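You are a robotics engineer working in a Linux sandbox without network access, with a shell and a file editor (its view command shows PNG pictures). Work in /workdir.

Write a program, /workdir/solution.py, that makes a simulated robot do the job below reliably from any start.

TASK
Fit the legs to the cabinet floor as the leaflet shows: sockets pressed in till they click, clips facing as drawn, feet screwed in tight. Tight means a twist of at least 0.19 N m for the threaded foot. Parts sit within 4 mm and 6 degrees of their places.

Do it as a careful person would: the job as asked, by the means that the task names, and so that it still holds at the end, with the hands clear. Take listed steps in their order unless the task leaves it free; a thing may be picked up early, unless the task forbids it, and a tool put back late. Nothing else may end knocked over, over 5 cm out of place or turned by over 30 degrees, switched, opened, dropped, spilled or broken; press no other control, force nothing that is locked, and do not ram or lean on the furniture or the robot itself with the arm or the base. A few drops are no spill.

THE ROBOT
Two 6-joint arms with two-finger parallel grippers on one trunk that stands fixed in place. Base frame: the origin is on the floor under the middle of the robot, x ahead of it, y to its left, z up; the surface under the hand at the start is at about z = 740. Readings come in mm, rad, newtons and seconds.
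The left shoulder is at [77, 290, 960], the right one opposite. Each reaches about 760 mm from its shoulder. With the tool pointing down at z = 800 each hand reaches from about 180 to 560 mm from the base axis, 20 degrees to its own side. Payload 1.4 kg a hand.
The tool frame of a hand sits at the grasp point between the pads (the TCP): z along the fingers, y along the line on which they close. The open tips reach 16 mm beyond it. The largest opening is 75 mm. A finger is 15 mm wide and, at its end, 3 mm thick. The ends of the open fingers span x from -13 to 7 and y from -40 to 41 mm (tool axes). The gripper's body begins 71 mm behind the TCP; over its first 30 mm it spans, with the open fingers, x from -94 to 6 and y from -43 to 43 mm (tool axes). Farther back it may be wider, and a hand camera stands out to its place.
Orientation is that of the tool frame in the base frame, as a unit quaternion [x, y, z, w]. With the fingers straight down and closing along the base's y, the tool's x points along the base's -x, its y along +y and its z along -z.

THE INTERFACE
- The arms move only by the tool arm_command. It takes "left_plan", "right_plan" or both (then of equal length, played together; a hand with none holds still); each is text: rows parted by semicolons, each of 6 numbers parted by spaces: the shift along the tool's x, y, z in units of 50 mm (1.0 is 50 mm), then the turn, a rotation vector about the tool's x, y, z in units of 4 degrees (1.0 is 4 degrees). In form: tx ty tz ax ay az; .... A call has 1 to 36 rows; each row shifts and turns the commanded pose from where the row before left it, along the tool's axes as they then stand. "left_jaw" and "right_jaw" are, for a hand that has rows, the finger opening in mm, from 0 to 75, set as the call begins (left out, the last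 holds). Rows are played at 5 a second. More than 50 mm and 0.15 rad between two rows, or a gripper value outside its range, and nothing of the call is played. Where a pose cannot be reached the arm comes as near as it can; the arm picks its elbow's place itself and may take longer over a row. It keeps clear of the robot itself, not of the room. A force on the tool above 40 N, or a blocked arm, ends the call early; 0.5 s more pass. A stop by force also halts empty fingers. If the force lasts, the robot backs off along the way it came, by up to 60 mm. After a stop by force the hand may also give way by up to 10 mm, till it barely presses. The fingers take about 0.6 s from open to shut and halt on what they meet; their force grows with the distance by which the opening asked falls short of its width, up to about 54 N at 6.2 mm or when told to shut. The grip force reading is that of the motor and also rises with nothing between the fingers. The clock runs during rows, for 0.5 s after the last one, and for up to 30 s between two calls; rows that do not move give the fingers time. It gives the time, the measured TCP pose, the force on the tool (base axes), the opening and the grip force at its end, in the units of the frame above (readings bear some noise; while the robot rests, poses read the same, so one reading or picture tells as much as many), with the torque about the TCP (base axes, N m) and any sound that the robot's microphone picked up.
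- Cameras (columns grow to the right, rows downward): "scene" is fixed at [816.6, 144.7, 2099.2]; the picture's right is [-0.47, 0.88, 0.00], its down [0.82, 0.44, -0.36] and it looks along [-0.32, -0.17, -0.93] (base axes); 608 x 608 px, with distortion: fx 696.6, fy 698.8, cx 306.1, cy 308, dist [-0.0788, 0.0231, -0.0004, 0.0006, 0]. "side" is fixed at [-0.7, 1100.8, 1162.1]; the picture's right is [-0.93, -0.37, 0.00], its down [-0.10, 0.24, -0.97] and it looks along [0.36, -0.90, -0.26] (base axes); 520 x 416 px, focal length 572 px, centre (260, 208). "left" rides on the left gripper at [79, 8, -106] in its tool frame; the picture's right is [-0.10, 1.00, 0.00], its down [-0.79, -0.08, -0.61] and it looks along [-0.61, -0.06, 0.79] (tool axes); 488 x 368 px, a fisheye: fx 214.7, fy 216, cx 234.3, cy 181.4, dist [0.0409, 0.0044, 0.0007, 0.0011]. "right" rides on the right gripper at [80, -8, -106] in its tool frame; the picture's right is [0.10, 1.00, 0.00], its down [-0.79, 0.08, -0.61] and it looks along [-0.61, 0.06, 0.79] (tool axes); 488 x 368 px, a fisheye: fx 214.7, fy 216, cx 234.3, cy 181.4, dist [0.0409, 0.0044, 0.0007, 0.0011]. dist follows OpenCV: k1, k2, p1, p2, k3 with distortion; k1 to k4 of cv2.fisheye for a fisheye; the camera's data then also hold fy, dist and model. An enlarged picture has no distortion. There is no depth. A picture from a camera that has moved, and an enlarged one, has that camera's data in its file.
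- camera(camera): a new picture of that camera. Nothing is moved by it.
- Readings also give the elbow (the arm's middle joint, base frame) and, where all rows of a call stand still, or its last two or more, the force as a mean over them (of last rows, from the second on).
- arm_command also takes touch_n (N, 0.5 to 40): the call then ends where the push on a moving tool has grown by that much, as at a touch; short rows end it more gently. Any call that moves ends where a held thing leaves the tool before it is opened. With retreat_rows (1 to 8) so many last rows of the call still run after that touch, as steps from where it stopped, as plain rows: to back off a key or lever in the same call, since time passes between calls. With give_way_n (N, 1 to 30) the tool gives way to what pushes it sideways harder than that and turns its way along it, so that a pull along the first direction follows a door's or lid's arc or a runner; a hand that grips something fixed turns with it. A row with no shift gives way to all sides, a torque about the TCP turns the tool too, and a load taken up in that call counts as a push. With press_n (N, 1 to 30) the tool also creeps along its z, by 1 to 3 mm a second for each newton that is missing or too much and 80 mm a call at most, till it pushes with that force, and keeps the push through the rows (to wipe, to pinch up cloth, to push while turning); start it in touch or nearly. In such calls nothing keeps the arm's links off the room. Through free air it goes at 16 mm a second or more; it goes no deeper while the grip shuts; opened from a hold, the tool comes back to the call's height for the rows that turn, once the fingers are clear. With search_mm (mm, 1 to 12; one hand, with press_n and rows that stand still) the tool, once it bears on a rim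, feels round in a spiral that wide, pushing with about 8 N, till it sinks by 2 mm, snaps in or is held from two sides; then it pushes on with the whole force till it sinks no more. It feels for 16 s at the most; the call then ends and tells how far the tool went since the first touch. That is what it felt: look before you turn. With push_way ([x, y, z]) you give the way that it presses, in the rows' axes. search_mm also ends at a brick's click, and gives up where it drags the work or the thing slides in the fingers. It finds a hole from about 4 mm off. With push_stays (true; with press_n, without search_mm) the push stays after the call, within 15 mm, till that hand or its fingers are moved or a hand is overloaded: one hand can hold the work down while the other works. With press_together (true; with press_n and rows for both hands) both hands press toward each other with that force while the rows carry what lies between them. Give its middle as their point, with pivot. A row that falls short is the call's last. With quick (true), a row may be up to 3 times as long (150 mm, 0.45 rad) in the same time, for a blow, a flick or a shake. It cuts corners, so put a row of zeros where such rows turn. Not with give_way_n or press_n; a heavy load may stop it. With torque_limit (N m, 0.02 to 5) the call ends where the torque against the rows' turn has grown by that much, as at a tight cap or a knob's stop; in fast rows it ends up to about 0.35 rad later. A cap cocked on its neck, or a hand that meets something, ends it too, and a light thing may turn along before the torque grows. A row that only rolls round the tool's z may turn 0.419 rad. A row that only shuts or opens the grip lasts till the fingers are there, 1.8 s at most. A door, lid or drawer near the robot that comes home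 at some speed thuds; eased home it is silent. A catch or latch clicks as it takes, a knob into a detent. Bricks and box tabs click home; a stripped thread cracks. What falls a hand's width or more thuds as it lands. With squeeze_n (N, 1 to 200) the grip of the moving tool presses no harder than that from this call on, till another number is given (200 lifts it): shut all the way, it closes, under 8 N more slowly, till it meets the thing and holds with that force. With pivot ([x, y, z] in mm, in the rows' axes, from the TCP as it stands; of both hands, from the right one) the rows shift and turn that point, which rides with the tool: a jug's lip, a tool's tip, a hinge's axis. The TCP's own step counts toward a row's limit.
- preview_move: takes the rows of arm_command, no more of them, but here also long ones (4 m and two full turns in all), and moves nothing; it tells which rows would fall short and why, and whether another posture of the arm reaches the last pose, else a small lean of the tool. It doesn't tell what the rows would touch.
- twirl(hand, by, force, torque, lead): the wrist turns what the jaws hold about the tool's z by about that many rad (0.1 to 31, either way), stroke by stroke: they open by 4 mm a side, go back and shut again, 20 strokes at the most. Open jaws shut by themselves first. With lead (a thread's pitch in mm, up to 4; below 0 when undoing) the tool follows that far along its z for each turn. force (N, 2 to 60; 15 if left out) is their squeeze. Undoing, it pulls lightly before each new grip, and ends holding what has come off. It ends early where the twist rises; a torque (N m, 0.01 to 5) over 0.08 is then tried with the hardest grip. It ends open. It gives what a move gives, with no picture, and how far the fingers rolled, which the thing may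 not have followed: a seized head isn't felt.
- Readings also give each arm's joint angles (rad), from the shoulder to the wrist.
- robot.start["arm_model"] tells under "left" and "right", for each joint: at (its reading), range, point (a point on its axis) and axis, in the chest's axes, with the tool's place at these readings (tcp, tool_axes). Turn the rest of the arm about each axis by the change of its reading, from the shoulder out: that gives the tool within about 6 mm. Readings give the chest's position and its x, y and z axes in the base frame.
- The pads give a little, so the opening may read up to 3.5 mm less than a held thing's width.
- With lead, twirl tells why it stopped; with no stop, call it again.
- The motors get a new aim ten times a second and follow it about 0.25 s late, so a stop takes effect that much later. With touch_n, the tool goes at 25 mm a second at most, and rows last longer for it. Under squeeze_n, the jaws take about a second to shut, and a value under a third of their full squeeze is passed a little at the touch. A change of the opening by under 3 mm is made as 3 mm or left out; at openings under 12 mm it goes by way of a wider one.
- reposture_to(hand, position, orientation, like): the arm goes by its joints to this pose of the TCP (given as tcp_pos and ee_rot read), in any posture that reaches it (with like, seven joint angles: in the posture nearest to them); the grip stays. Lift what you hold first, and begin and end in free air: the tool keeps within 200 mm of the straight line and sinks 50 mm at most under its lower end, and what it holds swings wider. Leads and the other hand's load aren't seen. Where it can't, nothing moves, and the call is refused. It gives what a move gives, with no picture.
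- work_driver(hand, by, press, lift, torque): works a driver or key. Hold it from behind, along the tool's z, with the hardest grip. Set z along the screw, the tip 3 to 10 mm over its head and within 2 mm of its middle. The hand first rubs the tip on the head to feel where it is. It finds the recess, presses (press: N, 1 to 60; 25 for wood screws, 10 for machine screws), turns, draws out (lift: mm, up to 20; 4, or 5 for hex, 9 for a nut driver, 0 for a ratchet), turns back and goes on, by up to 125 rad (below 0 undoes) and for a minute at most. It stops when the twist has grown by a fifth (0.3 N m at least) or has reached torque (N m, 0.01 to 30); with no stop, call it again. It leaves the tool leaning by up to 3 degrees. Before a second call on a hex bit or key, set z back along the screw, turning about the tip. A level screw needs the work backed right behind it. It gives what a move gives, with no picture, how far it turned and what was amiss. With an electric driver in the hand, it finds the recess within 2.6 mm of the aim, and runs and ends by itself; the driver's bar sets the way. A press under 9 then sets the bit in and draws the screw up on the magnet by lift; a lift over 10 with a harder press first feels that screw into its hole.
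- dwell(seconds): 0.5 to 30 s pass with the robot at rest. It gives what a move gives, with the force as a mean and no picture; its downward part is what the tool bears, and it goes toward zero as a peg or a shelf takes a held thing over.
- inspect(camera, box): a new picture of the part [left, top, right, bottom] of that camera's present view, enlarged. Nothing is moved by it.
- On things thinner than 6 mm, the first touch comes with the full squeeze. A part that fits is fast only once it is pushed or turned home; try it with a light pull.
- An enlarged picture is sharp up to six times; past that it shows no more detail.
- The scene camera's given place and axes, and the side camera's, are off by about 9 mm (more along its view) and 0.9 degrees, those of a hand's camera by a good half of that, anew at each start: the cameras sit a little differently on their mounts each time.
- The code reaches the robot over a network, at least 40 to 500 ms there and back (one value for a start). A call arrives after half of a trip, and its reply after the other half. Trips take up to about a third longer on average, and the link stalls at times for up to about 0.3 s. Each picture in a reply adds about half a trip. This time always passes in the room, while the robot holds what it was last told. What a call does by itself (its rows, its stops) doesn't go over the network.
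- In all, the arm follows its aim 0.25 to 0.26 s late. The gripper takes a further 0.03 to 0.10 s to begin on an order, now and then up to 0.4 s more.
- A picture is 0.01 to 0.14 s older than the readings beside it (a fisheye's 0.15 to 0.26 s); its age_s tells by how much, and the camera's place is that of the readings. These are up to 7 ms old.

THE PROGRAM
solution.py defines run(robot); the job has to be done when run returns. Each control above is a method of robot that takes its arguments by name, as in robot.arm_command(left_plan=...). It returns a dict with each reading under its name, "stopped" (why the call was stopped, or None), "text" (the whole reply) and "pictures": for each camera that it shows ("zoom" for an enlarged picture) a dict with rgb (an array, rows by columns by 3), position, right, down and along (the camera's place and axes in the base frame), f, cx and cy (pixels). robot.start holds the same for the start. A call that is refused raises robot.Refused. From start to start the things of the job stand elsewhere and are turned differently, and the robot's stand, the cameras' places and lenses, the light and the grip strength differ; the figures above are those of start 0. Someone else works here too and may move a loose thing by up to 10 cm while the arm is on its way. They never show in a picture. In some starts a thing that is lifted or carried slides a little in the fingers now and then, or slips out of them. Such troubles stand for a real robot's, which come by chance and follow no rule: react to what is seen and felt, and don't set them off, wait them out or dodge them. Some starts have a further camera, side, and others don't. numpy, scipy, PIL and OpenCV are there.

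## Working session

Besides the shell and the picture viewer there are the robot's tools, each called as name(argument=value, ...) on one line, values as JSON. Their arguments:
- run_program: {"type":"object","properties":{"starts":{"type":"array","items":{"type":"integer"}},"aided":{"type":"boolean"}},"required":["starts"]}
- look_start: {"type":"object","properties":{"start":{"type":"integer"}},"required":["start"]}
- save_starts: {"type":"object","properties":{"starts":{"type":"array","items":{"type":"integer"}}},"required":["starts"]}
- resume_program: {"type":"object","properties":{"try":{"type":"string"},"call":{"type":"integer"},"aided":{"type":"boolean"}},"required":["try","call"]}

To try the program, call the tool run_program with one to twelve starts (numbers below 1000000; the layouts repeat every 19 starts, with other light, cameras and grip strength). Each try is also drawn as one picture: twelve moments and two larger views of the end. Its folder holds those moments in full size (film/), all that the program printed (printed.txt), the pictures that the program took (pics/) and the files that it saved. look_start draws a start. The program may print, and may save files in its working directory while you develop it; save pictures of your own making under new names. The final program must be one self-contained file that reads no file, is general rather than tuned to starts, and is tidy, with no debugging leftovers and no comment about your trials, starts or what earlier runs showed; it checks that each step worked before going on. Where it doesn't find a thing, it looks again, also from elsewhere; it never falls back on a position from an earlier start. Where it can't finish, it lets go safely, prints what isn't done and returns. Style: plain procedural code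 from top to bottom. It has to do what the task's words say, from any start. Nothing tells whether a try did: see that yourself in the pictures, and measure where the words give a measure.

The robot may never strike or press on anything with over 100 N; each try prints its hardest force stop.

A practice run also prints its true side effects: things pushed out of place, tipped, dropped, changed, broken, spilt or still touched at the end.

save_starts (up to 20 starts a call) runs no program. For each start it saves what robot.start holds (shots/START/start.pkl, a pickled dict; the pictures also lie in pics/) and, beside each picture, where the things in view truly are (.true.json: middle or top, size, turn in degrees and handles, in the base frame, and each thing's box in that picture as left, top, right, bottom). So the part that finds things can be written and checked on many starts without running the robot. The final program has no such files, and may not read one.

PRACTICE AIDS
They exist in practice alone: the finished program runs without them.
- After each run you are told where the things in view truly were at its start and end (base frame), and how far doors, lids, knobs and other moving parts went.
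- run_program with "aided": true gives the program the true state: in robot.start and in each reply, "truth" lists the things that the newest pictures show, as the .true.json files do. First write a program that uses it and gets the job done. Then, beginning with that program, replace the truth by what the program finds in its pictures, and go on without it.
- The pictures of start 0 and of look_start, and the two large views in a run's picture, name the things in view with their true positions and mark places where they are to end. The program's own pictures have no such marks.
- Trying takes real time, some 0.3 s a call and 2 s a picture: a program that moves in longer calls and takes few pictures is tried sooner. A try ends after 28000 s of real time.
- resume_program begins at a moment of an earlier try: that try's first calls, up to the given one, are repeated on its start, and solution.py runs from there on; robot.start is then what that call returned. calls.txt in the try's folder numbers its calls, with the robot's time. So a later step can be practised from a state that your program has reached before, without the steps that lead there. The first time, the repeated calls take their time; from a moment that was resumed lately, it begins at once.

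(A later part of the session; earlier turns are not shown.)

```bash
cd /workdir; cat src/a_kin.py src/b_cam.py src/b_dev.py src/c_fit.py src/d_shapes.py src/e_locate.py
```

```text
import cv2
import numpy as np
from scipy.spatial import ConvexHull
from scipy.spatial.transform import Rotation as Rot

UP = np.array([0.0, 0.0, 1.0])

def frame(R=np.eye(3), p=(0, 0, 0)):
    T = np.zeros(np.broadcast_shapes(np.shape(R)[:-2], np.shape(p)[:-1]) + (4, 4))
    T[..., :3, :3] = R
    T[..., :3, 3] = p
    T[..., 3, 3] = 1
    return T

def turn(v):
    v = np.array(v, float)
    return Rot.from_rotvec(v.reshape(-1, 3)).as_matrix().reshape(v.shape + (3,))

def turn_of(R):
    return Rot.from_matrix(np.reshape(R, (-1, 3, 3))).as_rotvec().reshape(np.shape(R)[:-1])

def unit(v):
    return v / (np.linalg.norm(v, axis=-1, keepdims=True) + 1e-12)

def moved(T, P):
    P = np.asarray(P, float)
    return P @ np.swapaxes(T[..., :3, :3], -1, -2) + (T[..., None, :3, 3] if P.ndim > 1 else T[..., :3, 3])

def nudge(x):
    return frame(turn(x[..., 3:]), x[..., :3])

def gap(A, B):
    """The nudge, in A's axes, that takes frame A to frame B."""
    D = np.linalg.inv(A) @ B
    return np.concatenate([D[..., :3, 3], turn_of(D[..., :3, :3])], -1)

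def raised(T, by):
    return frame(p=np.multiply.outer(by, UP)) @ T

def read_chain(start, hand):
    model = start["arm_model"][hand]
    used = [i for i, a in enumerate(model["axis"]) if np.linalg.norm(a) > 0.5]
    origin = np.round(np.array(start["chest position"], float))
    axis, point = unit(np.array(model["axis"], float)[used]), np.array(model["point"])[used] + origin
    twist = np.zeros((6, 4, 4))
    twist[:, :3, :3] = np.cross(np.eye(3), axis[:, None])
    twist[:, :3, 3] = np.cross(point, axis)
    axes = Rot.from_matrix(np.array(model["tool_axes"], float).T).as_matrix()
    chain = {"used": used, "at": np.array(model["at"])[used], "range": np.array(model["range"])[used],
             "point": point, "axis": axis, "twist": twist, "tool": frame(axes, np.array(model["tcp"]) + origin)}
    return dict(chain, upright=skeleton(chain, np.zeros(6)))

def skeleton(chain, q):
    """The tool's pose, and the axis of each joint with a point on it."""
    d = (q - chain["at"])[..., None, None]
    links = np.eye(4) + np.sin(d) * chain["twist"] + (1 - np.cos(d)) * (chain["twist"] @ chain["twist"])
    for i in range(1, 6):
        links[..., i, :, :] = links[..., i - 1, :, :] @ links[..., i, :, :]
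    axes = (links[..., :3, :3] @ chain["axis"][..., None])[..., 0]
    points = (links[..., :3, :3] @ chain["point"][..., None])[..., 0] + links[..., :3, 3]
    return links[..., 5, :, :] @ chain["tool"], axes, points

def forward(chain, q):
    """The tool's pose and its Jacobian in the base's axes."""
    T, axes, points = skeleton(chain, q)
    return T, np.swapaxes(np.concatenate([np.cross(axes, T[..., None, :3, 3] - points), axes], -1), -1, -2)

def solve_joints(chain, goal):
    """Closed-form joint angles of an arm with a turning base, three parallel hinges and two wrist joints."""
    T, axes, points = chain["upright"]
    base, shoulder, elbow, hinge = points[:4]
    wrist = np.array([points[5, 0], base[1], points[5, 2]])
    x, y, z = np.moveaxis(moved(goal @ np.linalg.inv(T), wrist) - base, -1, 0)
    heading = np.arctan2(y, x)
    M = turn(np.multiply.outer(-heading, UP)) @ goal[..., :3, :3] @ T[:3, :3].T
    s = np.sign(axes[4, 0])
    slant = np.arctan2(s * M[..., 0, 1], s * M[..., 2, 1]) % (2 * np.pi)
    last, fore, upper = wrist[2] - hinge[2], (hinge - elbow)[[0, 2]], elbow[2] - shoulder[2]
    out = np.hypot(x, y) + base[0] - shoulder[0] - last * np.sin(slant)
    up = z + base[2] - shoulder[2] - last * np.cos(slant)
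    length = np.hypot(*fore)
    bend = np.arccos(np.clip((out ** 2 + up ** 2 - upper ** 2 - length ** 2) / (2 * upper * length), -1, 1))
    q2 = np.arctan2(out, up) - np.arctan2(length * np.sin(bend), upper + length * np.cos(bend))
    q3 = bend - np.arctan2(*fore)
    return np.stack([heading * np.sign(axes[0, 2]), q2, q3, slant - q2 - q3, np.arccos(np.clip(M[..., 1, 1], -1, 1)),
                     np.arctan2(s * M[..., 1, 0], -s * M[..., 1, 2])], -1)

def inverse(chain, goal):
    """Joint angles for one pose or many, with the small skews of the true axes worked in."""
    q = solve_joints(chain, goal)
    better = solve_joints(chain, goal @ np.linalg.inv(skeleton(chain, q)[0]) @ goal)
    return np.where(np.abs(better - q).max(-1, keepdims=True) < 0.05, better, q)

def leeway(chain, q):
    """How far the tightest joint is from its stop, or the arm from full stretch or fold; below 0 is out of reach."""
    stops = np.minimum(q - chain["range"][:, 0], chain["range"][:, 1] - q).min(-1)
    return np.minimum.reduce([stops, (q[..., 2] - 0.45) / 2, 3.3 + q[..., 1] - q[..., 2]])

def view_of(picture):
    R = np.array([picture["right"], picture["down"], picture["along"]], float).T
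    f = float(picture["f"])
    return {"rgb": np.asarray(picture["rgb"]), "T": frame(Rot.from_matrix(R).as_matrix(), picture["position"]),
            "f": np.array([f, picture.get("fy") or f], float), "c": np.array([picture["cx"], picture["cy"]], float) - 0.5,
            "model": picture.get("model"), "dist": picture.get("dist")}

def to_pixels(view, P):
    """Points in the camera's own axes -> pixels."""
    x, y, z = P[..., 0], P[..., 1], P[..., 2]
    if view["model"] == "fisheye":
        k = view["dist"]
        r = np.hypot(x, y) + 1e-9
        t = np.arctan2(r, z)
        t2 = t * t
        s = t * (1 + t2 * (k[0] + t2 * (k[1] + t2 * (k[2] + t2 * k[3])))) / r
        x, y = x * s, y * s
    else:
        z = np.maximum(z, 1.0)
        x, y = x / z, y / z
        if view["dist"] is not None:
            k1, k2, p1, p2, k3 = view["dist"]
            r2 = np.minimum(x * x + y * y, 2.0)
            s = 1 + r2 * (k1 + r2 * (k2 + r2 * k3))
            x, y = x * s + 2 * p1 * x * y + p2 * (r2 + 2 * x * x), y * s + p1 * (r2 + 2 * y * y) + 2 * p2 * x * y
    return np.stack([x, y], -1) * view["f"] + view["c"]

def project(view, P):
    return to_pixels(view, (np.asarray(P, float) - view["T"][:3, 3]) @ view["T"][:3, :3])

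def rays(view, uv):
    """Pixels -> unit directions in the base frame."""
    xy = (np.asarray(uv, float) - view["c"]) / view["f"]
    if view["model"] == "fisheye":
        k = view["dist"]
        r = np.linalg.norm(xy, axis=-1, keepdims=True) + 1e-9
        t = r.copy()
        for _ in range(12):
            t2 = t * t
            t = r / (1 + t2 * (k[0] + t2 * (k[1] + t2 * (k[2] + t2 * k[3]))))
        d = np.concatenate([xy / r * np.sin(t), np.cos(t)], -1)
    else:
        d = np.concatenate([xy, np.ones_like(xy[..., :1])], -1)
        for _ in range(8 if view["dist"] is not None else 0):
            d[..., :2] += (uv - to_pixels(view, d)) / view["f"]
        d /= np.linalg.norm(d, axis=-1, keepdims=True)
    return d @ view["T"][:3, :3].T

def on_level(view, uv, z):
    d, o = rays(view, uv), view["T"][:3, 3]
    return o + d * ((z - o[2]) / np.minimum(d[..., 2:], -1e-3))

def sample(image, uv):
    uv = np.asarray(uv, np.float32)
    return cv2.remap(image, uv[..., 0], uv[..., 1], cv2.INTER_LINEAR, borderMode=cv2.BORDER_REPLICATE)
import pickle, time, os  #DEV
np.set_printoptions(suppress=True, precision=2, linewidth=200)  #DEV
KEPT, DEV = [], {"robot": None, "log": None, "centre": None}  #DEV
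def keep(view):  #DEV
    view["n"] = getattr(DEV["robot"], "n", 0)  #DEV
    KEPT.append(view)  #DEV
def log(*a):  #DEV
    r = DEV["robot"]  #DEV
    print(*(["#%d t%.0f c%.0f" % (r.n, r.clock, time.process_time())] if r else []), *a, file=DEV["log"], flush=True)  #DEV
def show(x): return "(%.1f %.1f %.1f | %.1f %.1f %.1f)" % (*x[:3], *np.degrees(x[3:]))  #DEV
def notes(r): return [l for l in r["text"].split("\n") if not l.startswith(("left_", "right_", "clock", "chest")) and "joints allow" not in l and not l.startswith(("stops so", "stopped in"))]  #DEV
def rep(arm, tag=""):  #DEV
    r, h = arm["reply"], arm["hand"]  #DEV
    log(tag, h[0], true_pose(arm)[:3, 3].round(1), "F", r.get(h + "_mean force", r[h + "_wrist_force"]), "Q", r[h + "_torque"], "w", r[h + "_gripper_width"], (r["stopped"] or "")[28:110], notes(r) or "")  #DEV
def versus(part, tag="", fresh=False):  #DEV
    r = DEV["robot"]  #DEV
    if not r or not r.truth: return  #DEV
    if fresh: r.camera(camera="scene")  #DEV
    kind, T = part["kind"], part["T"]  #DEV
    mid = moved(T, [13 * (kind == "clip"), 0, HEIGHT[kind] / 2])  #DEV
    ts = [t for t in r.truth if kind in t["name"]]  #DEV
    if not ts: return log("   truth", tag, kind, "not seen")  #DEV
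    t = min(ts, key=lambda t: np.linalg.norm(np.array(t["centre"]) - DEV["centre"] - mid))  #DEV
    yaw = np.degrees(np.arctan2(T[1, 0], T[0, 0])) + 90  #DEV
    log("   truth", tag, kind, np.array(t["centre"]) - DEV["centre"], "est-truth", (mid - t["centre"] + DEV["centre"]).round(1), "tilt %s/%.1f" % (t["tilt"], np.degrees(np.arccos(min(1, T[2, 2])))), "yaw %s" % t["yaw"] + ("/%.1f" % ((yaw + 180) % 360 - 180) if kind == "clip" else ""), t["foot_top_z"])  #DEV
def leg_state(hole, tag=""):  #DEV
    r = DEV["robot"]  #DEV
    if not r or not r.truth: return  #DEV
    r.camera(camera="scene")  #DEV
    near = [t for t in r.truth if np.hypot(*(np.array(t["centre"]) - DEV["centre"])[:2] - hole) < 30]  #DEV
    axis = next((np.array(t["centre"][:2]) for t in near if "socket" in t["name"]), DEV["centre"][:2] + hole)  #DEV
    log("   LEG", tag, " ".join("%s(%d %d z%d t%d y%d)" % (t["name"].split()[-1][0], *(t["centre"][:2] - axis), t["foot_top_z"][0], t["tilt"], t["yaw"]) for t in sorted(near, key=lambda t: t["centre"][2]) if "socket" not in t["name"]))  #DEV

BLUE, GREY, ORANGE, DARK = range(4)

def layers(view):
    """Images in which the floor, the board, a clip and a black part stand above what lies round them."""
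    if "layers" not in view:
        v = np.log(cv2.GaussianBlur(view["rgb"].astype(np.float32), (0, 0), 0.6) + 60)
        view["layers"] = np.dstack([v[..., 2], v[..., 1], v[..., 0] - 0.7 * v[..., 1] - 0.3 * v[..., 2], 1.2 * v[..., 2] - 2.2 * v[..., 0]])
    return view["layers"]

def in_sight(view, uv, margin=3):
    h, w = view["rgb"].shape[:2]
    ok = (uv[..., 0] > margin) & (uv[..., 0] < w - 1 - margin) & (uv[..., 1] > margin) & (uv[..., 1] < h - 1 - margin)
    if view["model"] == "fisheye":
        ok &= np.linalg.norm((uv - view["c"]) / view["f"], axis=-1) < 1.13
    if "hidden" in view:
        ij = np.clip(np.round(uv), 0, [w - 1, h - 1]).astype(int)
        ok &= view["hidden"][ij[..., 1], ij[..., 0]] == 0
    return ok

def hull_order(V, eye):
    """Indices of a convex piece's corners that form its outline as seen from eye."""
    d = V - eye
    z = unit(unit(d).mean(0))
    x = unit(np.cross(z, np.eye(3)[np.abs(z).argmin()]))
    flat = np.stack([d @ x, d @ np.cross(z, x)], 1) / np.maximum(d @ z, 1e-3)[:, None]
    return cv2.convexHull((1000 * flat).astype(np.float32), returnPoints=False)[:, 0]

def sight_planes(V, eye):
    """Outline corners of a convex piece, and the outward normals of the planes from eye through its outline."""
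    ring = V[hull_order(V, eye)]
    n = unit(np.cross(ring - eye, np.roll(ring, -1, 0) - eye))
    return ring, n * -np.sign(n @ (V.mean(0) - eye))[:, None]

def outline(pieces, eye, layer, step=1.5):
    """Edge points of the silhouette of several convex pieces: places, outward ways, layers."""
    cones = [sight_planes(V, eye) for V in pieces]
    points, ways = [], []
    for i, (ring, n) in enumerate(cones):
        side = np.roll(ring, -1, 0) - ring
        seen = np.linalg.norm(np.cross(side, unit(ring - eye)), axis=1) + 1e-9
        ends = np.cumsum(seen)
        at = np.arange(step / 2, ends[-1], step)
        k = np.searchsorted(ends, at)
        P = ring[k] + side[k] * (1 - (ends[k] - at) / seen[k])[:, None]
        free = np.ones(len(P), bool)
        for j, (_, m) in enumerate(cones):
            if j != i:
                free &= ((P + 0.6 * n[k] - eye) @ m.T).max(1) > 0
        points.append(P[free])
        ways.append(n[k][free])
    P = np.vstack(points)
    return P, np.vstack(ways), np.full(len(P), layer)

def paint(view, pieces, T=np.eye(4), grow=0):
    """Mask of the pixels that convex pieces cover."""
    mask = np.zeros(view["rgb"].shape[:2], np.uint8)
    for V in pieces:
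        V = moved(T, V)
        if view["model"] != "fisheye" and ((V - view["T"][:3, 3]) @ view["T"][:3, 2]).max() < 5:
            continue
        ring = V[hull_order(V, view["T"][:3, 3])]
        t = np.arange(12 if len(ring) < 12 else 3)[None, :, None] / (12 if len(ring) < 12 else 3)
        P = ring[:, None] + t * (np.roll(ring, -1, 0) - ring)[:, None]
        uv = np.clip(project(view, P.reshape(-1, 3)), -8000, 8000)
        cv2.fillPoly(mask, [np.round(8 * uv).astype(np.int32)], 1, shift=3)
    return cv2.dilate(mask, cv2.getStructuringElement(cv2.MORPH_ELLIPSE, (2 * grow + 1,) * 2)) if grow else mask

def edge_pixels(view, P, way):
    """Pixels of edge points, the edges' normals in the picture, and pixels along these per mm of the points."""
    uv = project(view, P)
    G = np.stack([project(view, P + e) - uv for e in 0.01 * np.eye(3)], 2) / 0.01
    t = np.einsum("nij,nj->ni", G, np.cross(way, P - view["T"][:3, 3]))
    n = unit(np.stack([t[:, 1], -t[:, 0]], 1))
    n *= np.sign(np.einsum("ni,nij,nj->n", n, G, way))[:, None]
    return uv, n, np.einsum("ni,nij->nj", n, G)

def find_drops(image, layer, uv, n, reach, least):
    """Along each normal, the offset and height of the best step down within reach."""
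    steps = np.arange(-reach - 1.5, reach + 1.51, 0.5)
    t = np.stack([n[:, 1], -n[:, 0]], 1)
    at = uv[:, None] + steps[None, :, None] * n[:, None]
    rows = np.arange(len(uv))
    line = sum(sample(image, at + k * t[:, None])[rows, :, layer] for k in (-1, 0, 1)) / 3
    drop = line[:, :-4] - line[:, 4:]
    a, b, c = drop[:, :-2], drop[:, 1:-1], drop[:, 2:]
    merit = np.where((b >= a) & (b > c) & (b > least), np.abs(b) ** 0.7, 0) / (1 + (steps[3:-3] / reach) ** 2)
    i = merit.argmax(1)
    sign = np.where(layer == DARK, -1, 1)[:, None]
    near = sign * np.exp(2 * sign * line[rows[:, None], i[:, None] + np.arange(7)])
    slope = np.maximum(near[:, :-1] - near[:, 1:], 0) ** 2 + 1e-12
    offset = steps[i + 3] + slope @ np.linspace(-1.25, 1.25, 6) / slope.sum(1)
    return offset, np.where(merit[rows, i] > 0, b[rows, i], 0)

def fit_edges(views, edges_of, place, doubt, reaches, x=None, blur=0.0):
    """Fits the pose place(x) of a shape to the pictures, with x drawn toward 0 by its doubt.

    edges_of(eye) gives the shape's edges in its own frame; reaches are the search widths in pixels of each round;
    blur is how many pixels the whole outline may seem swollen or shrunk.
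    Gives x, the number of edge points matched, the number in sight, and the information matrix of x.
    """
    doubt = np.asarray(doubt, float)
    x = np.append(np.zeros(len(doubt)) if x is None else x, 0.0)
    prior = np.diag(np.append(1 / doubt ** 2, 1))
    for reach in reaches:
        T = place(x[:-1])
        slopes = [(place(x[:-1] + e) - T) / e.sum() for e in np.diag(1e-3 * doubt)]
        found = []
        for view in views:
            P, way, layer = edges_of(moved(np.linalg.inv(T), view["T"][:3, 3]))
            uv, n, G = edge_pixels(view, moved(T, P), way @ T[:3, :3].T)
            ok = in_sight(view, uv)
            if ok.any():
                uv = uv + blur * x[-1] * n
                offset, height = find_drops(layers(view), layer[ok], uv[ok], n[ok], reach, 0.06)
                J = np.stack([np.sum(G[ok] * moved(S, P[ok]), 1) for S in slopes], 1)
                found.append(np.column_stack([offset, height, J, np.full(len(J), blur)]))
                view["fit"] = (uv[ok], n[ok], offset, height)  #DEV
        if not found:
            return x[:-1], 0, 0, prior[:-1, :-1]
        found = np.vstack(found)
        offset, height, J = found[:, 0], found[:, 1], found[:, 2:]
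        scale = max(0.45 * reach, 0.9)
        d = np.zeros(len(x))
        for s in (2 * scale, 1.4 * scale, scale, scale):
            w = np.minimum(height / 0.2, 1) * np.maximum(0, 1 - ((offset - J @ d) / s) ** 2) ** 2 / scale ** 2
            H = J.T @ (J * w[:, None]) + prior
            d = np.linalg.solve(H, J.T @ (w * offset) - prior @ x)
        x = x + d
    DEV["swell"] = blur * x[-1]  #DEV
    return x[:-1], int(np.sum((height > 0) & (np.abs(offset - J @ d) < scale))), len(offset), H[:-1, :-1]

TABLE_Z, BOARD_Z, FLOOR_Z = 740.0, 752.0, 770.0
FLOOR_X, FLOOR_Y, GREEN = 132.0, 210.0, 18.0
BOARD = (-175.0, 144.5, -440.0, 440.0)
HOLE_X, HOLE_Y, HOLE_R = 85.0, 160.0, 17.5
HOLES = [(HOLE_X, HOLE_Y), (HOLE_X, -HOLE_Y), (-HOLE_X, HOLE_Y), (-HOLE_X, -HOLE_Y)]

def drum(r, z0, z1, n=32, top=None):
    t = np.arange(n) * 2 * np.pi / n
    return np.array([(s * np.cos(a), s * np.sin(a), z) for z, s in ((z0, r), (z1, top or r)) for a in t])

def block(x0, x1, y0, y1, z0, z1):
    return np.array([(x, y, z) for x in (x0, x1) for y in (y0, y1) for z in (z0, z1)], float)

def bevelled(x0, x1, y0, y1, z0, z1):
    return np.vstack([block(x0 + a, x1 - a, y0 + b, y1 - b, z0 + c, z1 - c) for a, b, c in 0.6 - 0.6 * np.eye(3)])

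def ring_piece(a0, a1):
    return np.array([(r * np.cos(a), r * np.sin(a), z) for a in np.radians([a0, a1]) for r in (17.3, 20.6) for z in (0, 14)])

# A part's frame lies at the middle of its underside, with z along its axis; a clip's plate faces its x.
SHAPES = {"socket": [drum(17, 0, 11), drum(28, 11, 14.5), drum(21.2, 14.5, 41, top=20.3)],
          "tube": [drum(16, 0, 105)],
          "foot": [np.vstack([drum(9, 0, 0)[:32], drum(11, 2, 33)]), drum(27.7, 33, 44)],
          "clip": [ring_piece(a, a + 17.5) for a in np.arange(14) * 17.5 - 122.5]
                  + [block(18.5, 31.5, -6.8, 6.8, 0, 14), bevelled(30.8, 35.5, -22, 22, 0, 14)]}
BAND_Z, BORE_R = 92.0, 12.1
HEIGHT = {kind: max(V[:, 2].max() for V in pieces) for kind, pieces in SHAPES.items()}
MIDDLE = {kind: np.array([8.0 * (kind == "clip"), 0, HEIGHT[kind] / 2]) for kind in SHAPES}
# The turns in degrees, about the part's x or y, in which it can rest on a level top.
RESTS = {"socket": [(0, 0), (0, 45), (0, 106), (0, 180)], "tube": [(0, 0), (0, 90)], "foot": [(0, 0), (0, 62), (0, 180)],
         "clip": [(0, 0), (0, 90), (90, 0), (0, -90)]}
FINGER = [(14, -5.7, 6.5, 2.4), (-16, -29, 10, 5.5), (-54, -50, 12, 25)]
SHELF = block(-80, 160, -430, 430, 750, 850)
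# What stands round the floor: the leaflet, the rag, the cloth, the back wall and the board's holders.
FIXTURES = ([np.array([(x, y, z) for y in (-135, 305) for x, z in ((168, 740), (375, 1005), (440, 740))], float),
             block(165, 350, -430, -165, 740, 805), block(-200, 200, -760, -465, 740, 760), block(470, 500, -900, 460, 740, 1150)]
            + [drum(r, BOARD_Z, BOARD_Z + h, 12) + [x, side * y, 0] for side in (-1, 1)
               for x, y, r, h in ((43, 262, 22, 10), (109, 262, 22, 10), (37, 345, 18, 22), (120, 345, 18, 22))])

def ground(x, y):
    """The height of the top that lies at x, y."""
    on_board = (x > BOARD[0]) & (x < BOARD[1]) & (y > BOARD[2]) & (y < BOARD[3])
    return np.where((np.abs(x) < FLOOR_X) & (np.abs(y) < FLOOR_Y), FLOOR_Z, np.where(on_board, BOARD_Z, TABLE_Z))

def resting(kind, rest, heading=0.0, x=0.0, y=0.0, z=None):
    """The pose of a part that rests in this way with its middle over x, y."""
    R = turn(heading * UP) @ turn(np.radians([*rest, 0]))
    low = (np.vstack(SHAPES[kind]) @ R[2]).min()
    return frame(R, np.r_[[x, y] - R[:2] @ MIDDLE[kind], (ground(x, y) if z is None else z) - low])

def middle(part):
    return moved(part["T"], MIDDLE[part["kind"]])

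def faces(V):
    """The planes that bound a convex piece, as rows of an outward normal and an offset."""
    return np.unique(np.round(ConvexHull(V).equations, 5), axis=0)

FACES = {kind: [faces(V) for V in pieces] for kind, pieces in SHAPES.items()}

def outside_by(kind, P):
    """About how far points in a part's frame lie outside it; below 0 is inside."""
    return np.min([(P @ F[:, :3].T + F[:, 3]).max(-1) for F in FACES[kind]], 0)

def finger_pieces(opening):
    """Both fingers in the tool frame, from sections of (z, back x, front x, thickness)."""
    rings = [[(x, opening / 2 + y, z) for x in (back, front) for y in (0, thick)] for z, back, front, thick in FINGER]
    return [np.array(a + b) * [1, side, 1] for side in (-1, 1) for a, b in zip(rings, rings[1:])]

def jaw_pieces(opening):
    return finger_pieces(opening) + [block(-70, 12, side * opening / 2, side * (opening / 2 + 26), -68, -54) for side in (-1, 1)]

PALM = [block(-70, 11, -43, 43, -68, -58), block(-94, 6, -43, 43, -101, -68), drum(32, -200, -90, 12) - [44, 0, 0]]
CAMERA = [block(74, 100, -22, 22, -130, -102), block(0, 85, -12, 12, -122, -110)]

def bench_edges(eye, open_holes):
    """Edges of the floor and its board that eye can see, in the floor's frame: places, outward ways, layers."""
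    parts = []
    def line(a, b, z, way, layer, step):
        n = int(np.hypot(b[0] - a[0], b[1] - a[1]) / step)
        P = np.linspace([*a, z], [*b, z], n + 2)[1:-1]
        parts.append(np.column_stack([P, np.tile([*way, 0, layer], (n, 1))]))
    white = FLOOR_Y - GREEN
    for s in (-1, 1):
        line((s * FLOOR_X, -FLOOR_Y), (s * FLOOR_X, white), FLOOR_Z, (s, 0), BLUE, 5)
    line((-FLOOR_X, -FLOOR_Y), (FLOOR_X, -FLOOR_Y), FLOOR_Z, (0, -1), BLUE, 4)
    line((-FLOOR_X, white), (FLOOR_X, white), FLOOR_Z, (0, 1), BLUE, 4)
    x0, x1, y0, y1 = BOARD
    for a, b, way in (((x0, y0), (x0, y1), (-1, 0)), ((x1, y0), (x1, y1), (1, 0)),
                      ((x0, y0), (x1, y0), (0, -1)), ((x0, y1), (x1, y1), (0, 1))):
        line(a, b, BOARD_Z, way, GREY, 6)
    for x, y in open_holes:
        way = drum(1, 0, 0, 24)[:24]
        parts.append(np.column_stack([HOLE_R * way + [x, y, FLOOR_Z], -way, np.full(24, BLUE)]))
    E = np.vstack(parts)
    through = E[:, :2] + (eye[:2] - E[:, :2]) * (FLOOR_Z + 2 - BOARD_Z) / (eye[2] - BOARD_Z)
    E = E[(E[:, 2] > BOARD_Z) | np.any(np.abs(through) > [FLOOR_X + 2, FLOOR_Y + 2], 1)]
    return E[:, :3], E[:, 3:6], E[:, 6].astype(int)

def find_floor(view):
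    """The frame that takes the base's coordinates to the floor's, roughly, from the white panel and its green edge."""
    step = 4.0
    x, y = np.meshgrid(np.arange(0, 900, step), np.arange(-650, 650, step), indexing="ij")
    rgb = np.log(sample(view["rgb"], project(view, np.dstack([x, y, np.full(x.shape, FLOOR_Z)]))).astype(np.float32) + 40)
    white, green = rgb[..., 2], np.clip(rgb[..., 1] - rgb[..., 0], -0.1, 0.3)
    u, v = np.meshgrid(*[step * np.arange(-70, 71)] * 2, indexing="ij")
    best = (-np.inf,)
    for yaw in np.radians(np.arange(-30, 31, 1.5)):
        a, b = np.abs(u * np.cos(yaw) + v * np.sin(yaw)), v * np.cos(yaw) - u * np.sin(yaw)
        out = np.maximum(a - FLOOR_X, np.maximum(b - FLOOR_Y + GREEN, -b - FLOOR_Y))
        inside, outside = (out < 0) & (out > -16), (out > 0) & (out < 16)
        stripe = (a < FLOOR_X) & (b > FLOOR_Y - GREEN) & (b < FLOOR_Y)
        merit = (cv2.filter2D(white, -1, inside / inside.sum() - outside / outside.sum())
                 + cv2.filter2D(green, -1, stripe / stripe.sum() - inside / inside.sum()))
        i = merit.argmax()
        best = max(best, (merit.flat[i], yaw, x.flat[i], y.flat[i]))
    return np.linalg.inv(frame(turn(best[1] * UP), [best[2], best[3], 0]))

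def locate(view, open_holes, doubt, sweep=0.0, about=np.eye(4)):
    """Corrects a camera's pose by the floor's and the board's edges in its picture.

    The doubt is that of a nudge of the frame `about` that rides with the camera; sweep is a turn to search over.
    Gives the edge points matched, those in sight and the nudge's information matrix.
    """
    pivot = view["T"] @ about
    edges = bench_edges(view["T"][:3, 3], open_holes)
    place = lambda x: pivot @ np.linalg.inv(pivot @ nudge(x))
    starts = [np.zeros(6)]
    if sweep:
        P, way, layer = (e[::2] for e in edges)
        uv, n, _ = edge_pixels(view, P, way)
        step = 4 / view["f"][0]
        across = np.arange(-sweep, sweep + 1e-6, step)
        turns = np.array([(a, b, c) for a in across for b in across for c in np.linspace(-0.6, 0.6, 5) * sweep])
        uv = to_pixels(view, moved(np.linalg.inv(view["T"]), P) @ turn(turns))
        drop = (sample(layers(view), uv - 4 * n) - sample(layers(view), uv + 4 * n))[:, np.arange(len(P)), layer]
        merit = np.sum(np.clip(drop, -0.3, 0.3) * in_sight(view, uv), 1)
        for _ in range(5):
            best = turns[merit.argmax()]
            starts.append(gap(pivot, view["T"] @ frame(turn(best)) @ about))
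            merit[np.linalg.norm(turns - best, axis=1) < 2.5 * step] = -1e9
    ways = [(14, 10, 8, 6, 4, 3, 2, 2)] if sweep else [(9, 6, 4, 3, 2, 2), (4, 3, 2, 2)]
    x, matched, seen, H = max((fit_edges([view], lambda eye: edges, place, doubt, reaches, x) for x in starts for reaches in ways),
                              key=lambda fit: fit[1])
    fit_edges([view], lambda eye: edges, place, doubt, (2,), x)  #DEV
    view["T"] = pivot @ nudge(x) @ np.linalg.inv(about)
    return matched, seen, H - np.diag(1 / np.asarray(doubt) ** 2)
```

```bash
cd /workdir; cat src/f_arm.py src/g_move.py src/h_look.py src/i_find.py
```

```text
ROW = np.r_[[50.0] * 3, [np.radians(4)] * 3]
STIFFNESS = np.array([80.0, 80.0, 80.0, 10.0, 10.0, 10.0])
# How far friction keeps each joint behind its aim, going up and going down, and how much more for each N m that it bears.
LAG = np.array([[7.5, 6.5, 14, 10, 10, 10], [5.5, 6.5, 17, 16, 10, 9]]) / 1000
LOADED_LAG = np.array([0, 0.0018, 0, 0, 0, 0])
# What may part the true hand from its readings: the stand's place, each joint's zero, sag and play, the camera's seat.
DOUBTS = np.r_[25, 25, 4, 0.002, 0.002, 0.015, [0.04] * 6, 0, 0.002, 0.002, 0.006, 0.006, 0, [0.003] * 6, 1, 1, 1.5, [0.007] * 3]

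def make_arm(robot, hand, stand):
    chain = read_chain(robot.start, hand)
    mount = np.linalg.inv(chain["tool"]) @ view_of(robot.start["pictures"][hand])["T"]
    return {"robot": robot, "hand": hand, "side": 1 if hand == "left" else -1, "chain": chain, "stand": stand,
            "given mount": mount, "mount": mount, "errors": np.zeros(len(DOUBTS)), "sights": [], "rest": np.eye(4),
            "q": chain["at"].copy(), "goal": None, "aim": None, "way": np.zeros(6), "lag": LAG.copy(),
            "jaw": 75.0, "width": 75.0, "held": None, "grip": np.eye(4), "clicked": False}

def order(arm, control, **settings):
    """Calls one of the robot's controls and keeps this arm's readings."""
    reply = getattr(arm["robot"], control)(**settings)
    hand, chain = arm["hand"], arm["chain"]
    q = np.array(reply[hand + "_joint angles"])[chain["used"]]
    T, J = forward(chain, q)
    miss = np.r_[reply[hand + "_tcp_pos"] - T[:3, 3], turn_of(Rot.from_quat(reply[hand + "_ee_rot"]).as_matrix() @ T[:3, :3].T)]
    weight = np.r_[[20.0] * 3, [1500.0] * 3]
    arm["q"] = q + np.linalg.lstsq(np.vstack([J * weight[:, None], 2000 * np.eye(6)]), np.r_[miss * weight, np.zeros(6)], rcond=None)[0]
    arm["width"] = reply[hand + "_gripper_width"]
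    arm["clicked"] |= "snap" in reply["text"]
    arm["reply"] = reply  #DEV
    return reply

def weight_torques(chain, q):
    """About each joint, the torque of the arm's own weight, roughly, in N m."""
    T, axes, points = skeleton(chain, q)
    lumps = np.concatenate([points[..., 2:, :], moved(T, [[-35, 0, -90]])], -2)
    borne = np.array([1.2, 0.7, 0.3, 0.3, 0.7]) * (np.arange(2, 7) > np.arange(6)[:, None])
    lever = borne @ lumps - borne.sum(1)[:, None] * points
    return 9.8e-3 * np.sum(np.cross(UP, lever) * axes, -1)

def bend(arm, q, way):
    e = arm["errors"]
    return e[6:12] + e[12:18] * weight_torques(arm["chain"], q) + e[18:24] * way

def true_pose(arm, q=None, way=None):
    """Where the tool truly is in the floor's frame, by default at the last readings."""
    q, way = (arm["q"], arm["way"]) if q is None else (q, 0 if way is None else way)
    e = arm["errors"]
    T = skeleton(arm["chain"], q + bend(arm, q, way))[0]
    return arm["stand"] @ nudge(e[:6]) @ T @ nudge(e[24:]) @ arm["rest"]

def joints_for(arm, T, way=0):
    """The joint readings at which the tool truly has the pose T."""
    e = arm["errors"]
    bent = inverse(arm["chain"], np.linalg.inv(arm["stand"] @ nudge(e[:6])) @ T @ np.linalg.inv(nudge(e[24:]) @ arm["rest"]))
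    return bent - bend(arm, bent - e[6:12], way)

def learn_errors(arm):
    """Fits the arm's errors to all the poses that its camera has given."""
    q, way, seen, weight = (np.array(v) for v in zip(*arm["sights"]))
    torques = weight_torques(arm["chain"], q)
    arm["rest"] = np.eye(4)
    for _ in range(3):
        e = arm["errors"]
        T, J = forward(arm["chain"], q + bend(arm, q, way))
        shifts = np.broadcast_to(np.eye(3), (len(q), 3, 3))
        stand = np.block([[shifts, np.cross(T[:, None, :3, 3], shifts)], [0 * shifts, shifts]])
        stand[:, :3, 3:] = np.swapaxes(np.cross(shifts, T[:, None, :3, 3]), 1, 2)
        A = np.concatenate([stand, J, J * torques[:, None], J * way[:, None]], 2)
        back = np.swapaxes(T[:, :3, :3], 1, 2)
        A = np.concatenate([np.concatenate([back @ A[:, :3], back @ A[:, 3:]], 1), np.broadcast_to(np.eye(6), J.shape)], 2)
        A = weight @ A * DOUBTS
        miss = (weight @ gap(true_pose(arm, q, way), seen)[..., None])[..., 0]
        z = e / np.maximum(DOUBTS, 1e-9)
        d = np.zeros(len(z))
        trust = np.ones(len(q))
        for _ in range(3):
            W = A * trust[:, None, None]
            d = np.linalg.solve(np.einsum("nij,nik->jk", W, A) + np.eye(len(z)), np.einsum("nij,ni->j", W, miss) - z)
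            trust = 1 / (1 + np.sum((miss - A @ d) ** 2, 1) / 12)
        arm["errors"] = e + d * DOUBTS
    miss = gap(true_pose(arm, q[-1], way[-1]), seen[-1])
    W = weight[-1].T @ weight[-1] * trust[-1] ** 0.5
    arm["rest"] = nudge(np.linalg.solve(W + np.diag(1 / np.r_[[0.9] * 3, [0.003] * 3] ** 2), W @ miss))

def as_plan(rows):
    return "; ".join(" ".join("%.6f" % v for v in row / ROW) for row in rows)

def anchor(arm):
    """Makes the commanded pose known again, where the arm stands, after a call that has left it somewhere else."""
    if arm["aim"] is None:
        chain = arm["chain"]
        q = np.clip(arm["q"], chain["range"][:, 0] + 0.01, chain["range"][:, 1] - 0.01)
        T = skeleton(chain, q)[0]
        like = np.zeros(7)
        like[chain["used"]] = q
        order(arm, "reposture_to", hand=arm["hand"], position=T[:3, 3].tolist(),
              orientation=Rot.from_matrix(T[:3, :3]).as_quat().tolist(), like=like.tolist())
        arm["aim"] = arm["goal"] = q

def spaced(arm, Q, step):
    """Joint angles on straight ways through Q, with the tool going about `step` mm at most between two."""
    out = []
    for a, b in zip(Q, Q[1:]):
        T = skeleton(arm["chain"], np.linspace(a, b, 9))[0]
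        d = gap(T[:-1], T[1:])
        length = 8 * max(np.linalg.norm(d[:, :3], axis=1).max(), 310 * np.linalg.norm(d[:, 3:], axis=1).max())
        out.extend(np.linspace(a, b, int(length / step) + 2)[1:])
    return np.array(out)

def play(arm, Q, step=36, wait=0, jaw=None, push=(0, 0, 0), twist=(0, 0, 0), **settings):
    """Moves through the joint angles Q, leading each joint by its friction and by its share of a push and a twist."""
    anchor(arm)
    chain, hand = arm["chain"], arm["hand"]
    path = spaced(arm, [arm["goal"], *Q], step)
    aims, way = [], arm["way"]
    for a, b, torques in zip([arm["goal"], *path], path, weight_torques(chain, path)):
        way = np.where(np.abs(b - a) > 0.0008, np.sign(b - a), way)
        aims.append(b + way * (np.where(way > 0, *arm["lag"]) + LOADED_LAG * np.abs(torques)))
    load = np.r_[np.asarray(push) @ arm["stand"][:3, :3] / 1000, np.asarray(twist) @ arm["stand"][:3, :3]]
    aims = np.array(aims) + load @ forward(chain, path)[1] / STIFFNESS
    aims = np.clip(aims, chain["range"][:, 0] + 0.004, chain["range"][:, 1] - 0.004)
    aims = np.vstack([arm["aim"], spaced(arm, [arm["aim"], *aims], 44), np.repeat(aims[-1:], wait, 0)])
    poses = skeleton(chain, aims)[0]
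    rows = gap(poses[:-1], poses[1:])
    if jaw is not None:
        arm["jaw"] = settings[hand + "_jaw"] = float(jaw)
    for first in range(0, len(rows), 36):
        reply = order(arm, "arm_command", **{hand + "_plan": as_plan(rows[first:first + 36])}, **settings)
        if reply["stopped"] or "out of reach" in reply["text"]:
            arm["aim"] = None
            log("STOP", reply["stopped"], notes(reply))  #DEV
            return reply
    arm["goal"], arm["aim"], arm["way"] = path[-1], aims[-1], way
    return reply

def stay(arm, rows=1, jaw=None, **settings):
    """Holds the commanded pose, while the fingers or a push do their work."""
    if jaw is not None:
        arm["jaw"] = settings[arm["hand"] + "_jaw"] = float(jaw)
    return order(arm, "arm_command", **{arm["hand"] + "_plan": as_plan(np.zeros((rows, 6)))}, **settings)

def line(arm, B):
    """Joint angles that take the tool straight to the pose B from where it is meant to be."""
    anchor(arm)
    A = true_pose(arm, arm["goal"], arm["way"])
    onward = joints_for(arm, B, arm["way"]) - arm["goal"]
    d = gap(A, B)
    t = np.linspace(0, 1, int(max(np.linalg.norm(d[:3]) / 15, np.linalg.norm(d[3:]) / 0.08)) + 2)[1:, None]
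    return joints_for(arm, A @ nudge(t * d), np.where(np.abs(onward) > 0.004, np.sign(onward), arm["way"]))

def settle(arm, T, then=-UP, point=(0, 0, 0), within=1.0, tries=4):
    """Brings the tool to T with every joint coming the way that it goes on in; gives how far `point` is off sideways."""
    q = joints_for(arm, T)
    onward = joints_for(arm, frame(p=10 * then) @ T) - q
    way = np.where(np.abs(onward) > 0.001, np.sign(onward), np.where(q < arm["q"], -1, 1))
    q = joints_for(arm, T, way)
    back = q - way * np.maximum(np.abs(onward), 0.012)
    for _ in range(tries):
        play(arm, [back, back, *np.linspace(back, q, 4)[1:]], wait=4)
        short = (q - arm["q"]) * way
        if np.abs(short).max() > 0.016:
            arm["aim"] = None
        else:
            arm["lag"][(way < 0).astype(int), np.arange(6)] += 0.5 * np.clip(short, -0.008, 0.008)
            arm["lag"] = np.clip(arm["lag"], LAG - 0.006, LAG + 0.009)
        off = moved(true_pose(arm), point) - moved(T, point)
        off = np.linalg.norm(off - then * (off @ then))
        log("  settle %.1f" % off, (short * 1e3).round())  #DEV
        if off < within:
            break
    return off

def take(arm, box=None):
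    """A picture of the hand's camera, or an enlarged part of it, placed in the floor's frame by the arm's errors."""
    robot, hand = arm["robot"], arm["hand"]
    if box is None:
        view = view_of(robot.camera(camera=hand)["pictures"][hand])
    else:
        view = view_of(robot.inspect(camera=hand, box=[int(v) for v in box])["pictures"]["zoom"])
    arm["q"] = inverse(arm["chain"], view["T"] @ np.linalg.inv(arm["given mount"]))
    view["T"] = true_pose(arm) @ arm["mount"]
    keep(view)  #DEV
    return view

def look(arm, parts):
    """Takes a picture, finds the hand's true pose from it and learns the arm's errors. Gives the picture."""
    view = take(arm)
    first = len(arm["sights"]) < 1
    if arm["held"]:
        arm["held"]["T"] = true_pose(arm) @ arm["grip"]
    hand = paint(view, jaw_pieces(arm["width"]) + PALM, true_pose(arm), 4)
    shelf = lambda grow: paint(view, [SHELF], arm["stand"] @ nudge(arm["errors"][:6]), grow)
    view["hidden"] = hand | shelf(8) | paint(view, [moved(p["T"], np.vstack(SHAPES[p["kind"]])) for p in parts], grow=4)
    holes = [h for h in HOLES if not any(p.get("hole") == h for p in parts)]
    about = np.linalg.inv(arm["mount"])
    if len(arm["sights"]) < 3:
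        matched, seen, H = locate(view, holes, np.r_[[25 if first else 10] * 3, [0.07] * 3], 0.2 if first else 0.08, about)
    else:
        matched, seen, H = locate(view, holes, np.r_[[4] * 3, [0.015] * 3], 0, about)
    before = true_pose(arm)  #DEV
    if matched > max(40, 0.45 * seen):
        spread = np.linalg.inv(H + np.diag(np.r_[[1e-4] * 3, [10] * 3])) + np.diag(np.r_[[0.6] * 3, [0.002] * 3] ** 2)
        arm["sights"].append((arm["q"], arm["way"], view["T"] @ about, np.linalg.cholesky(np.linalg.inv(spread)).T))
        learn_errors(arm)
    log("  look %d/%d" % (matched, seen), show(gap(before, view["T"] @ about)), show(gap(before, true_pose(arm))))  #DEV
    view["T"] = true_pose(arm) @ arm["mount"]
    view["hidden"] = hand | shelf(5)
    if arm["held"]:
        arm["held"]["T"] = true_pose(arm) @ arm["grip"]
    return view

def close_up(arm, view, points):
    """An enlarged picture of the part of a view that shows these points."""
    uv = project(view, points)
    at, half = (uv.min(0) + uv.max(0)) / 2, max(np.ptp(uv, axis=0).max() / 2 + 8, 41)
    size = np.array(view["rgb"].shape[1::-1])
    half = min(half, size.min() / 2 - 1)
    at = np.clip(at, half, size - half)
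    zoom = take(arm, [*(at - half), *(at + half)])
    zoom["hidden"] = paint(zoom, jaw_pieces(arm["width"]) + PALM, true_pose(arm), int(zoom["f"][0] / 100))
    return zoom

def seat_camera(arm):
    """Finds where the camera truly sits on the hand, from the fingertips against the white floor."""
    view = take(arm, (154, 101, 314, 261))
    view["T"] = arm["given mount"]
    def tips(eye):
        P, way, layer = outline(finger_pieces(arm["width"]), eye, DARK, 0.4)
        return P[P[:, 2] > -8], way[P[:, 2] > -8], layer[P[:, 2] > -8]
    fits = [fit_edges([view], tips, nudge, np.r_[5, 5, 5, [0.002] * 3], (25, 16, 10, 6, 3, 2), [x, y, 0, 0, 0, 0])
            for x in (-5, 0, 5) for y in (-5, 0, 5)]
    x, matched, seen, _ = max(fits, key=lambda fit: fit[1])
    log("  seat", show(x), matched, seen)  #DEV
    if matched < 0.6 * seen or not seen:
        return False
    mount = np.linalg.inv(nudge(x)) @ arm["given mount"]
    arm["sights"] = [(q, way, T @ arm["mount"] @ np.linalg.inv(mount), weight) for q, way, T, weight in arm["sights"]]
    arm["mount"] = mount
    if arm["sights"]:
        learn_errors(arm)
    return True

CELL = 4.0

def tints(view):
    """For each pixel, from -1 to 1: whether it is of a black part, and whether of a clip. 0 is hidden by the other kind."""
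    if "tints" not in view:
        v = np.log(cv2.GaussianBlur(view["rgb"].astype(np.float32), (0, 0), 0.8) + 10)
        x, y = np.meshgrid(np.arange(-125.0, 126, 10), np.arange(-430.0, 431, 10))
        uv = project(view, np.dstack([x, y, ground(x, y)]))
        wood = (sample(v, uv) - (ground(x, y) == FLOOR_Z)[..., None] * [0.2, 0.35, 0.52])[in_sight(view, uv)]
        wood = wood if len(wood) > 20 else np.log([[190.0, 165.0, 130.0]])
        r, g, b = np.moveaxis(v - np.median(wood - wood[:, :1], 0) - np.percentile(wood[:, 0], 60), -1, 0)
        black = np.clip(np.minimum.reduce([(b - 1.2 * r - 0.22) / 0.08, -r / 0.15, (0.2 - g + (r + b) / 2) / 0.06]), -1, 1)
        orange = np.clip((r - 0.7 * g - 0.3 * b - np.interp(r, [-0.6, 0], [0.3, 0.13])) / 0.06, -1, 1)
        view["tints"] = np.dstack([np.maximum(black, np.minimum(orange, 0)), np.maximum(orange, np.minimum(black, 0))]).astype(np.float32)
    return view["tints"]

def facing(views, point):
    """The views that show this point well."""
    return [v for v in views if in_sight(v, project(v, point), 8) and (point - v["T"][:3, 3]) @ v["T"][:3, 2] > 20
            and np.linalg.norm(point - v["T"][:3, 3]) < 2.1 * v["f"][0]]

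def tube_edges(eye, step):
    """A tube's outline but for its lower end, which a holder may hide, with the near edges of its grey band and its bore."""
    P, way, _ = outline(SHAPES["tube"], eye, DARK, step)
    edges = [(P[P[:, 2] > 11], way[P[:, 2] > 11])]
    out = drum(1, 0, 0, int(90 / step))[:int(90 / step)]
    for r, z, lighter, face in ((16, BAND_Z, UP + 0 * out, out), (BORE_R, HEIGHT["tube"], out, UP)):
        P = r * out + z * UP
        way = unit(np.cross(np.cross(UP, out), P - eye))
        ok = (np.sum(unit(eye - P) * face, 1) > 0.2) & (out @ unit(eye * [1, 1, 0]) > 0.3)
        edges.append((P[ok], (way * np.sign(np.sum(way * lighter, 1))[:, None])[ok]))
    P, way = (np.vstack(e) for e in zip(*edges))
    return P, way, np.full(len(P), DARK)

def part_edges(kind, step=1.5):
    """A part's outline as a function of the eye, worked out anew only when the eye has moved round it."""
    known = []
    def edges_of(eye):
        for way, edges in known:
            if way @ unit(eye - MIDDLE[kind]) > 0.9993:
                return edges
        edges = tube_edges(eye, step) if kind == "tube" else outline(SHAPES[kind], eye, ORANGE if kind == "clip" else DARK, step)
        known.append((unit(eye - MIDDLE[kind]), edges))
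        return known[-1][1]
    return edges_of

def colour_at(view, kind, T):
    """The tints of the pixels that would show the part."""
    return tints(view)[cv2.erode(paint(view, SHAPES[kind], T), np.ones((3, 3))) > view.get("hidden", 0), int(kind == "clip")]

def grey_end_up(views, T):
    """A tube's pose, turned end for end if its grey end is not where T has it."""
    ratios = []
    for view in views:
        eye = moved(np.linalg.inv(T), view["T"][:3, 3])
        way = turn(np.multiply.outer(np.linspace(-0.8, 0.8, 9), UP)) @ unit(eye * [1, 1, 0])
        uv = project(view, moved(T, 16 * way + np.multiply.outer([[98], [80]], UP)))
        if in_sight(view, uv).all() and np.hypot(*eye[:2]) > 0.25 * abs(eye[2] - 90):
            end, shaft = np.median(sample(view["rgb"], uv).mean(-1), 1) + 10
            ratios.append(end / shaft)
    return T @ frame(turn([0, np.pi, 0]), HEIGHT["tube"] * UP) if ratios and np.median(ratios) < 1.45 else T

def stands_out(views, kind, T):
    """From 0 to 1: how far the pictures have the part's colour where it would lie, and not all round it."""
    inside, around = [np.zeros(1)], [np.zeros(1)]
    for view in views:
        mask = paint(view, SHAPES[kind], T)
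        rim = cv2.dilate(mask, np.ones((11, 11))) - cv2.dilate(mask, np.ones((5, 5))) > view.get("hidden", 0)
        inside.append(colour_at(view, kind, T))
        around.append(tints(view)[rim, int(kind == "clip")] <= 0)
    return np.clip(np.concatenate(inside).mean() + 0.3, 0, 1) * min(1.5 * np.concatenate(around).mean(), 1)

def fit_part(views, kind, T, doubt, reaches):
    """Fits a part's pose, nudged about its middle in the floor's axes. Gives the pose and how well it is seen, from 0 to 1."""
    at = frame(p=moved(T, MIDDLE[kind]))
    place = lambda x: at @ nudge(x) @ np.linalg.inv(at) @ T
    x, matched, seen, _ = fit_edges(views, part_edges(kind), place, np.maximum(doubt, 1e-4), reaches, None, 0.4)
    return place(x), matched / (seen + 40) * stands_out(views, kind, place(x))

def fit_resting(views, kind, T):
    """Fits a part that may slide and turn on its top. A clip is tried at other headings too while it fits badly."""
    fits = []
    for by in (0, 20, -20, 40, -40, 60, -60) if kind == "clip" and abs(T[2, 2]) > 0.9 else (0,):
        fits.append(fit_part(views, kind, T @ frame(turn(np.radians(by) * UP)), [5, 5, 0, 0, 0, 0.3], (8, 6, 4, 3, 3)))
        if fits[-1][1] > 0.7:
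            break
    return max(fits, key=lambda fit: fit[1])

def vote_on_room(views, xs, ys):
    """How far the pictures agree that each cell over the bench holds a black part, or a clip."""
    x, y, z = np.meshgrid(xs, ys, CELL * (np.arange(28) + 0.5), indexing="ij")
    P = np.stack([x, y, z + ground(x, y)], -1).astype(np.float32)
    votes, count = np.zeros(x.shape + (2,), np.float32), np.zeros(x.shape, np.float32)
    for view in views:
        near = np.linalg.norm(P[:, :, 0] - view["T"][:3, 3], axis=-1) < 2.1 * view["f"][0]
        near &= in_sight(dict(view, hidden=np.zeros(view["rgb"].shape[:2])), project(view, P[:, :, 7]), -40)
        if near.any():
            uv = project(view, P[near])
            ok = in_sight(view, uv)
            grown = cv2.dilate(tints(view), np.ones((3, 3)))
            votes[near] += ok[..., None] * np.vstack([sample(grown, piece) for piece in np.array_split(uv, 4) if len(piece)])
            count[near] += ok
    return votes / np.maximum(count + 0.5, 2.5)[..., None]

def match_rests(room, kind, rest):
    """For a part resting in this way over each cell: how well it fills the room that was voted for, at its best heading."""
    cells = np.stack(np.meshgrid(np.arange(-15, 16), np.arange(-15, 16), np.arange(28), indexing="ij"), -1)
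    room = np.pad(np.moveaxis(room, 2, 0), ((0, 0), (18, 18), (18, 18)), constant_values=-0.3)
    _, nx, ny = np.array(room.shape) - 36
    headings = np.arange(0, 2 * np.pi, np.pi / 12) if kind == "clip" or rest[1] % 180 else np.zeros(1)
    T = resting(kind, rest, z=0)
    P = (cells + [0, 0, 0.5]) * CELL
    depth = outside_by(kind, moved(np.linalg.inv(T), P))
    body = depth < 0
    beside = (depth > 5) & (depth < 9) & body.any((0, 1)) & ~(depth < 4).any(2, keepdims=True)
    some = lambda points, n: points[np.random.default_rng(0).permutation(len(points))[:n]]
    body, beside = some(P[body & (depth > -7)], 60), some(P[beside], 40)
    merits = []
    for heading in headings:
        mean = lambda points: sum(room[k, i:i + nx, j:j + ny] for i, j, k in np.round(
            points @ turn(heading * UP).T / CELL + [18, 18, -0.5]).astype(int)) / len(points)
        merits.append(mean(body) - 0.35 * (mean(beside) + 1))
    return np.max(merits, 0), headings[np.argmax(merits, 0)]

def overlap(a, b):
    inner = moved(np.linalg.inv(b["T"]) @ a["T"], np.vstack([0.75 * V + 0.25 * V.mean(0) for V in SHAPES[a["kind"]]]))
    return np.linalg.norm(middle(a) - middle(b)) < 20 or np.mean(outside_by(b["kind"], inner) < -1) > 0.1

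def hiding(views, parts):
    """Copies of the views in which these parts' pixels don't count."""
    for view in views:
        layers(view), tints(view)
    pieces = [moved(p["T"], V) for p in parts for V in SHAPES[p["kind"]]]
    return [dict(view, hidden=view.get("hidden", 0) | paint(view, pieces, grow=2)) for view in views]

def find_parts(views, known, x_range=(-200, 310), y_range=(-470, 470)):
    """Finds the loose parts that the views show, beside the known ones."""
    xs, ys = np.arange(*x_range, CELL), np.arange(*y_range, CELL)
    room = vote_on_room(views, xs, ys)
    guesses = []
    for kind in SHAPES:
        for rest in RESTS[kind]:
            merit, heading = match_rests(room[..., int(kind == "clip")], kind, rest)
            merit = merit.astype(np.float32)
            for i, j in np.argwhere((merit >= cv2.dilate(merit, np.ones((7, 7)))) & (merit > 0.05)):
                guesses.append({"kind": kind, "rest": rest, "merit": merit[i, j], "at": np.array([xs[i], ys[j]]),
                                "T": resting(kind, rest, heading[i, j], xs[i], ys[j])})
    found, views = [], hiding(views, known)
    guesses = sorted((g for g in guesses if not any(overlap(g, p) for p in known)), key=lambda g: -g["merit"])
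    for _ in range(60):
        if not guesses:
            break
        first = guesses[0]
        rivals = list({(g["kind"], g["rest"]): g for g in guesses[::-1] if np.linalg.norm((g["at"] - first["at"])) < 25
                       and (g["kind"] == "clip") == (first["kind"] == "clip")}.values())
        guesses = [g for g in guesses if not any(g is r for r in rivals)]
        shown = facing(views, middle(first))
        for g in rivals:
            g["T"], g["share"] = fit_resting(shown, g["kind"], g["T"])
        best = max(rivals, key=lambda g: g["share"])
        T, share = fit_part(shown, best["kind"], best["T"], [5, 5, 6, 0.3, 0.3, 0.3], (12, 9, 6, 4, 3, 3))
        if share > best["share"] + 0.12 and (np.linalg.norm(T[2, :3] - best["T"][2, :3]) > 0.14 or abs(T[2, 3] - best["T"][2, 3]) > 11):
            best.update(T=T, share=share, rest=None)
        best["rivals"] = [(g["kind"], g["rest"], round(float(g["merit"]), 2), round(float(g["share"]), 2)) for g in sorted(rivals, key=lambda g: -g["share"])[:2]]  #DEV
        if best["share"] > 0.3:
            found.append(dict(best, T=grey_end_up(shown, best["T"])) if best["kind"] == "tube" else best)
            guesses = [g for g in guesses if not overlap(g, best)]
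            views = hiding(views, [best])
    return found
```

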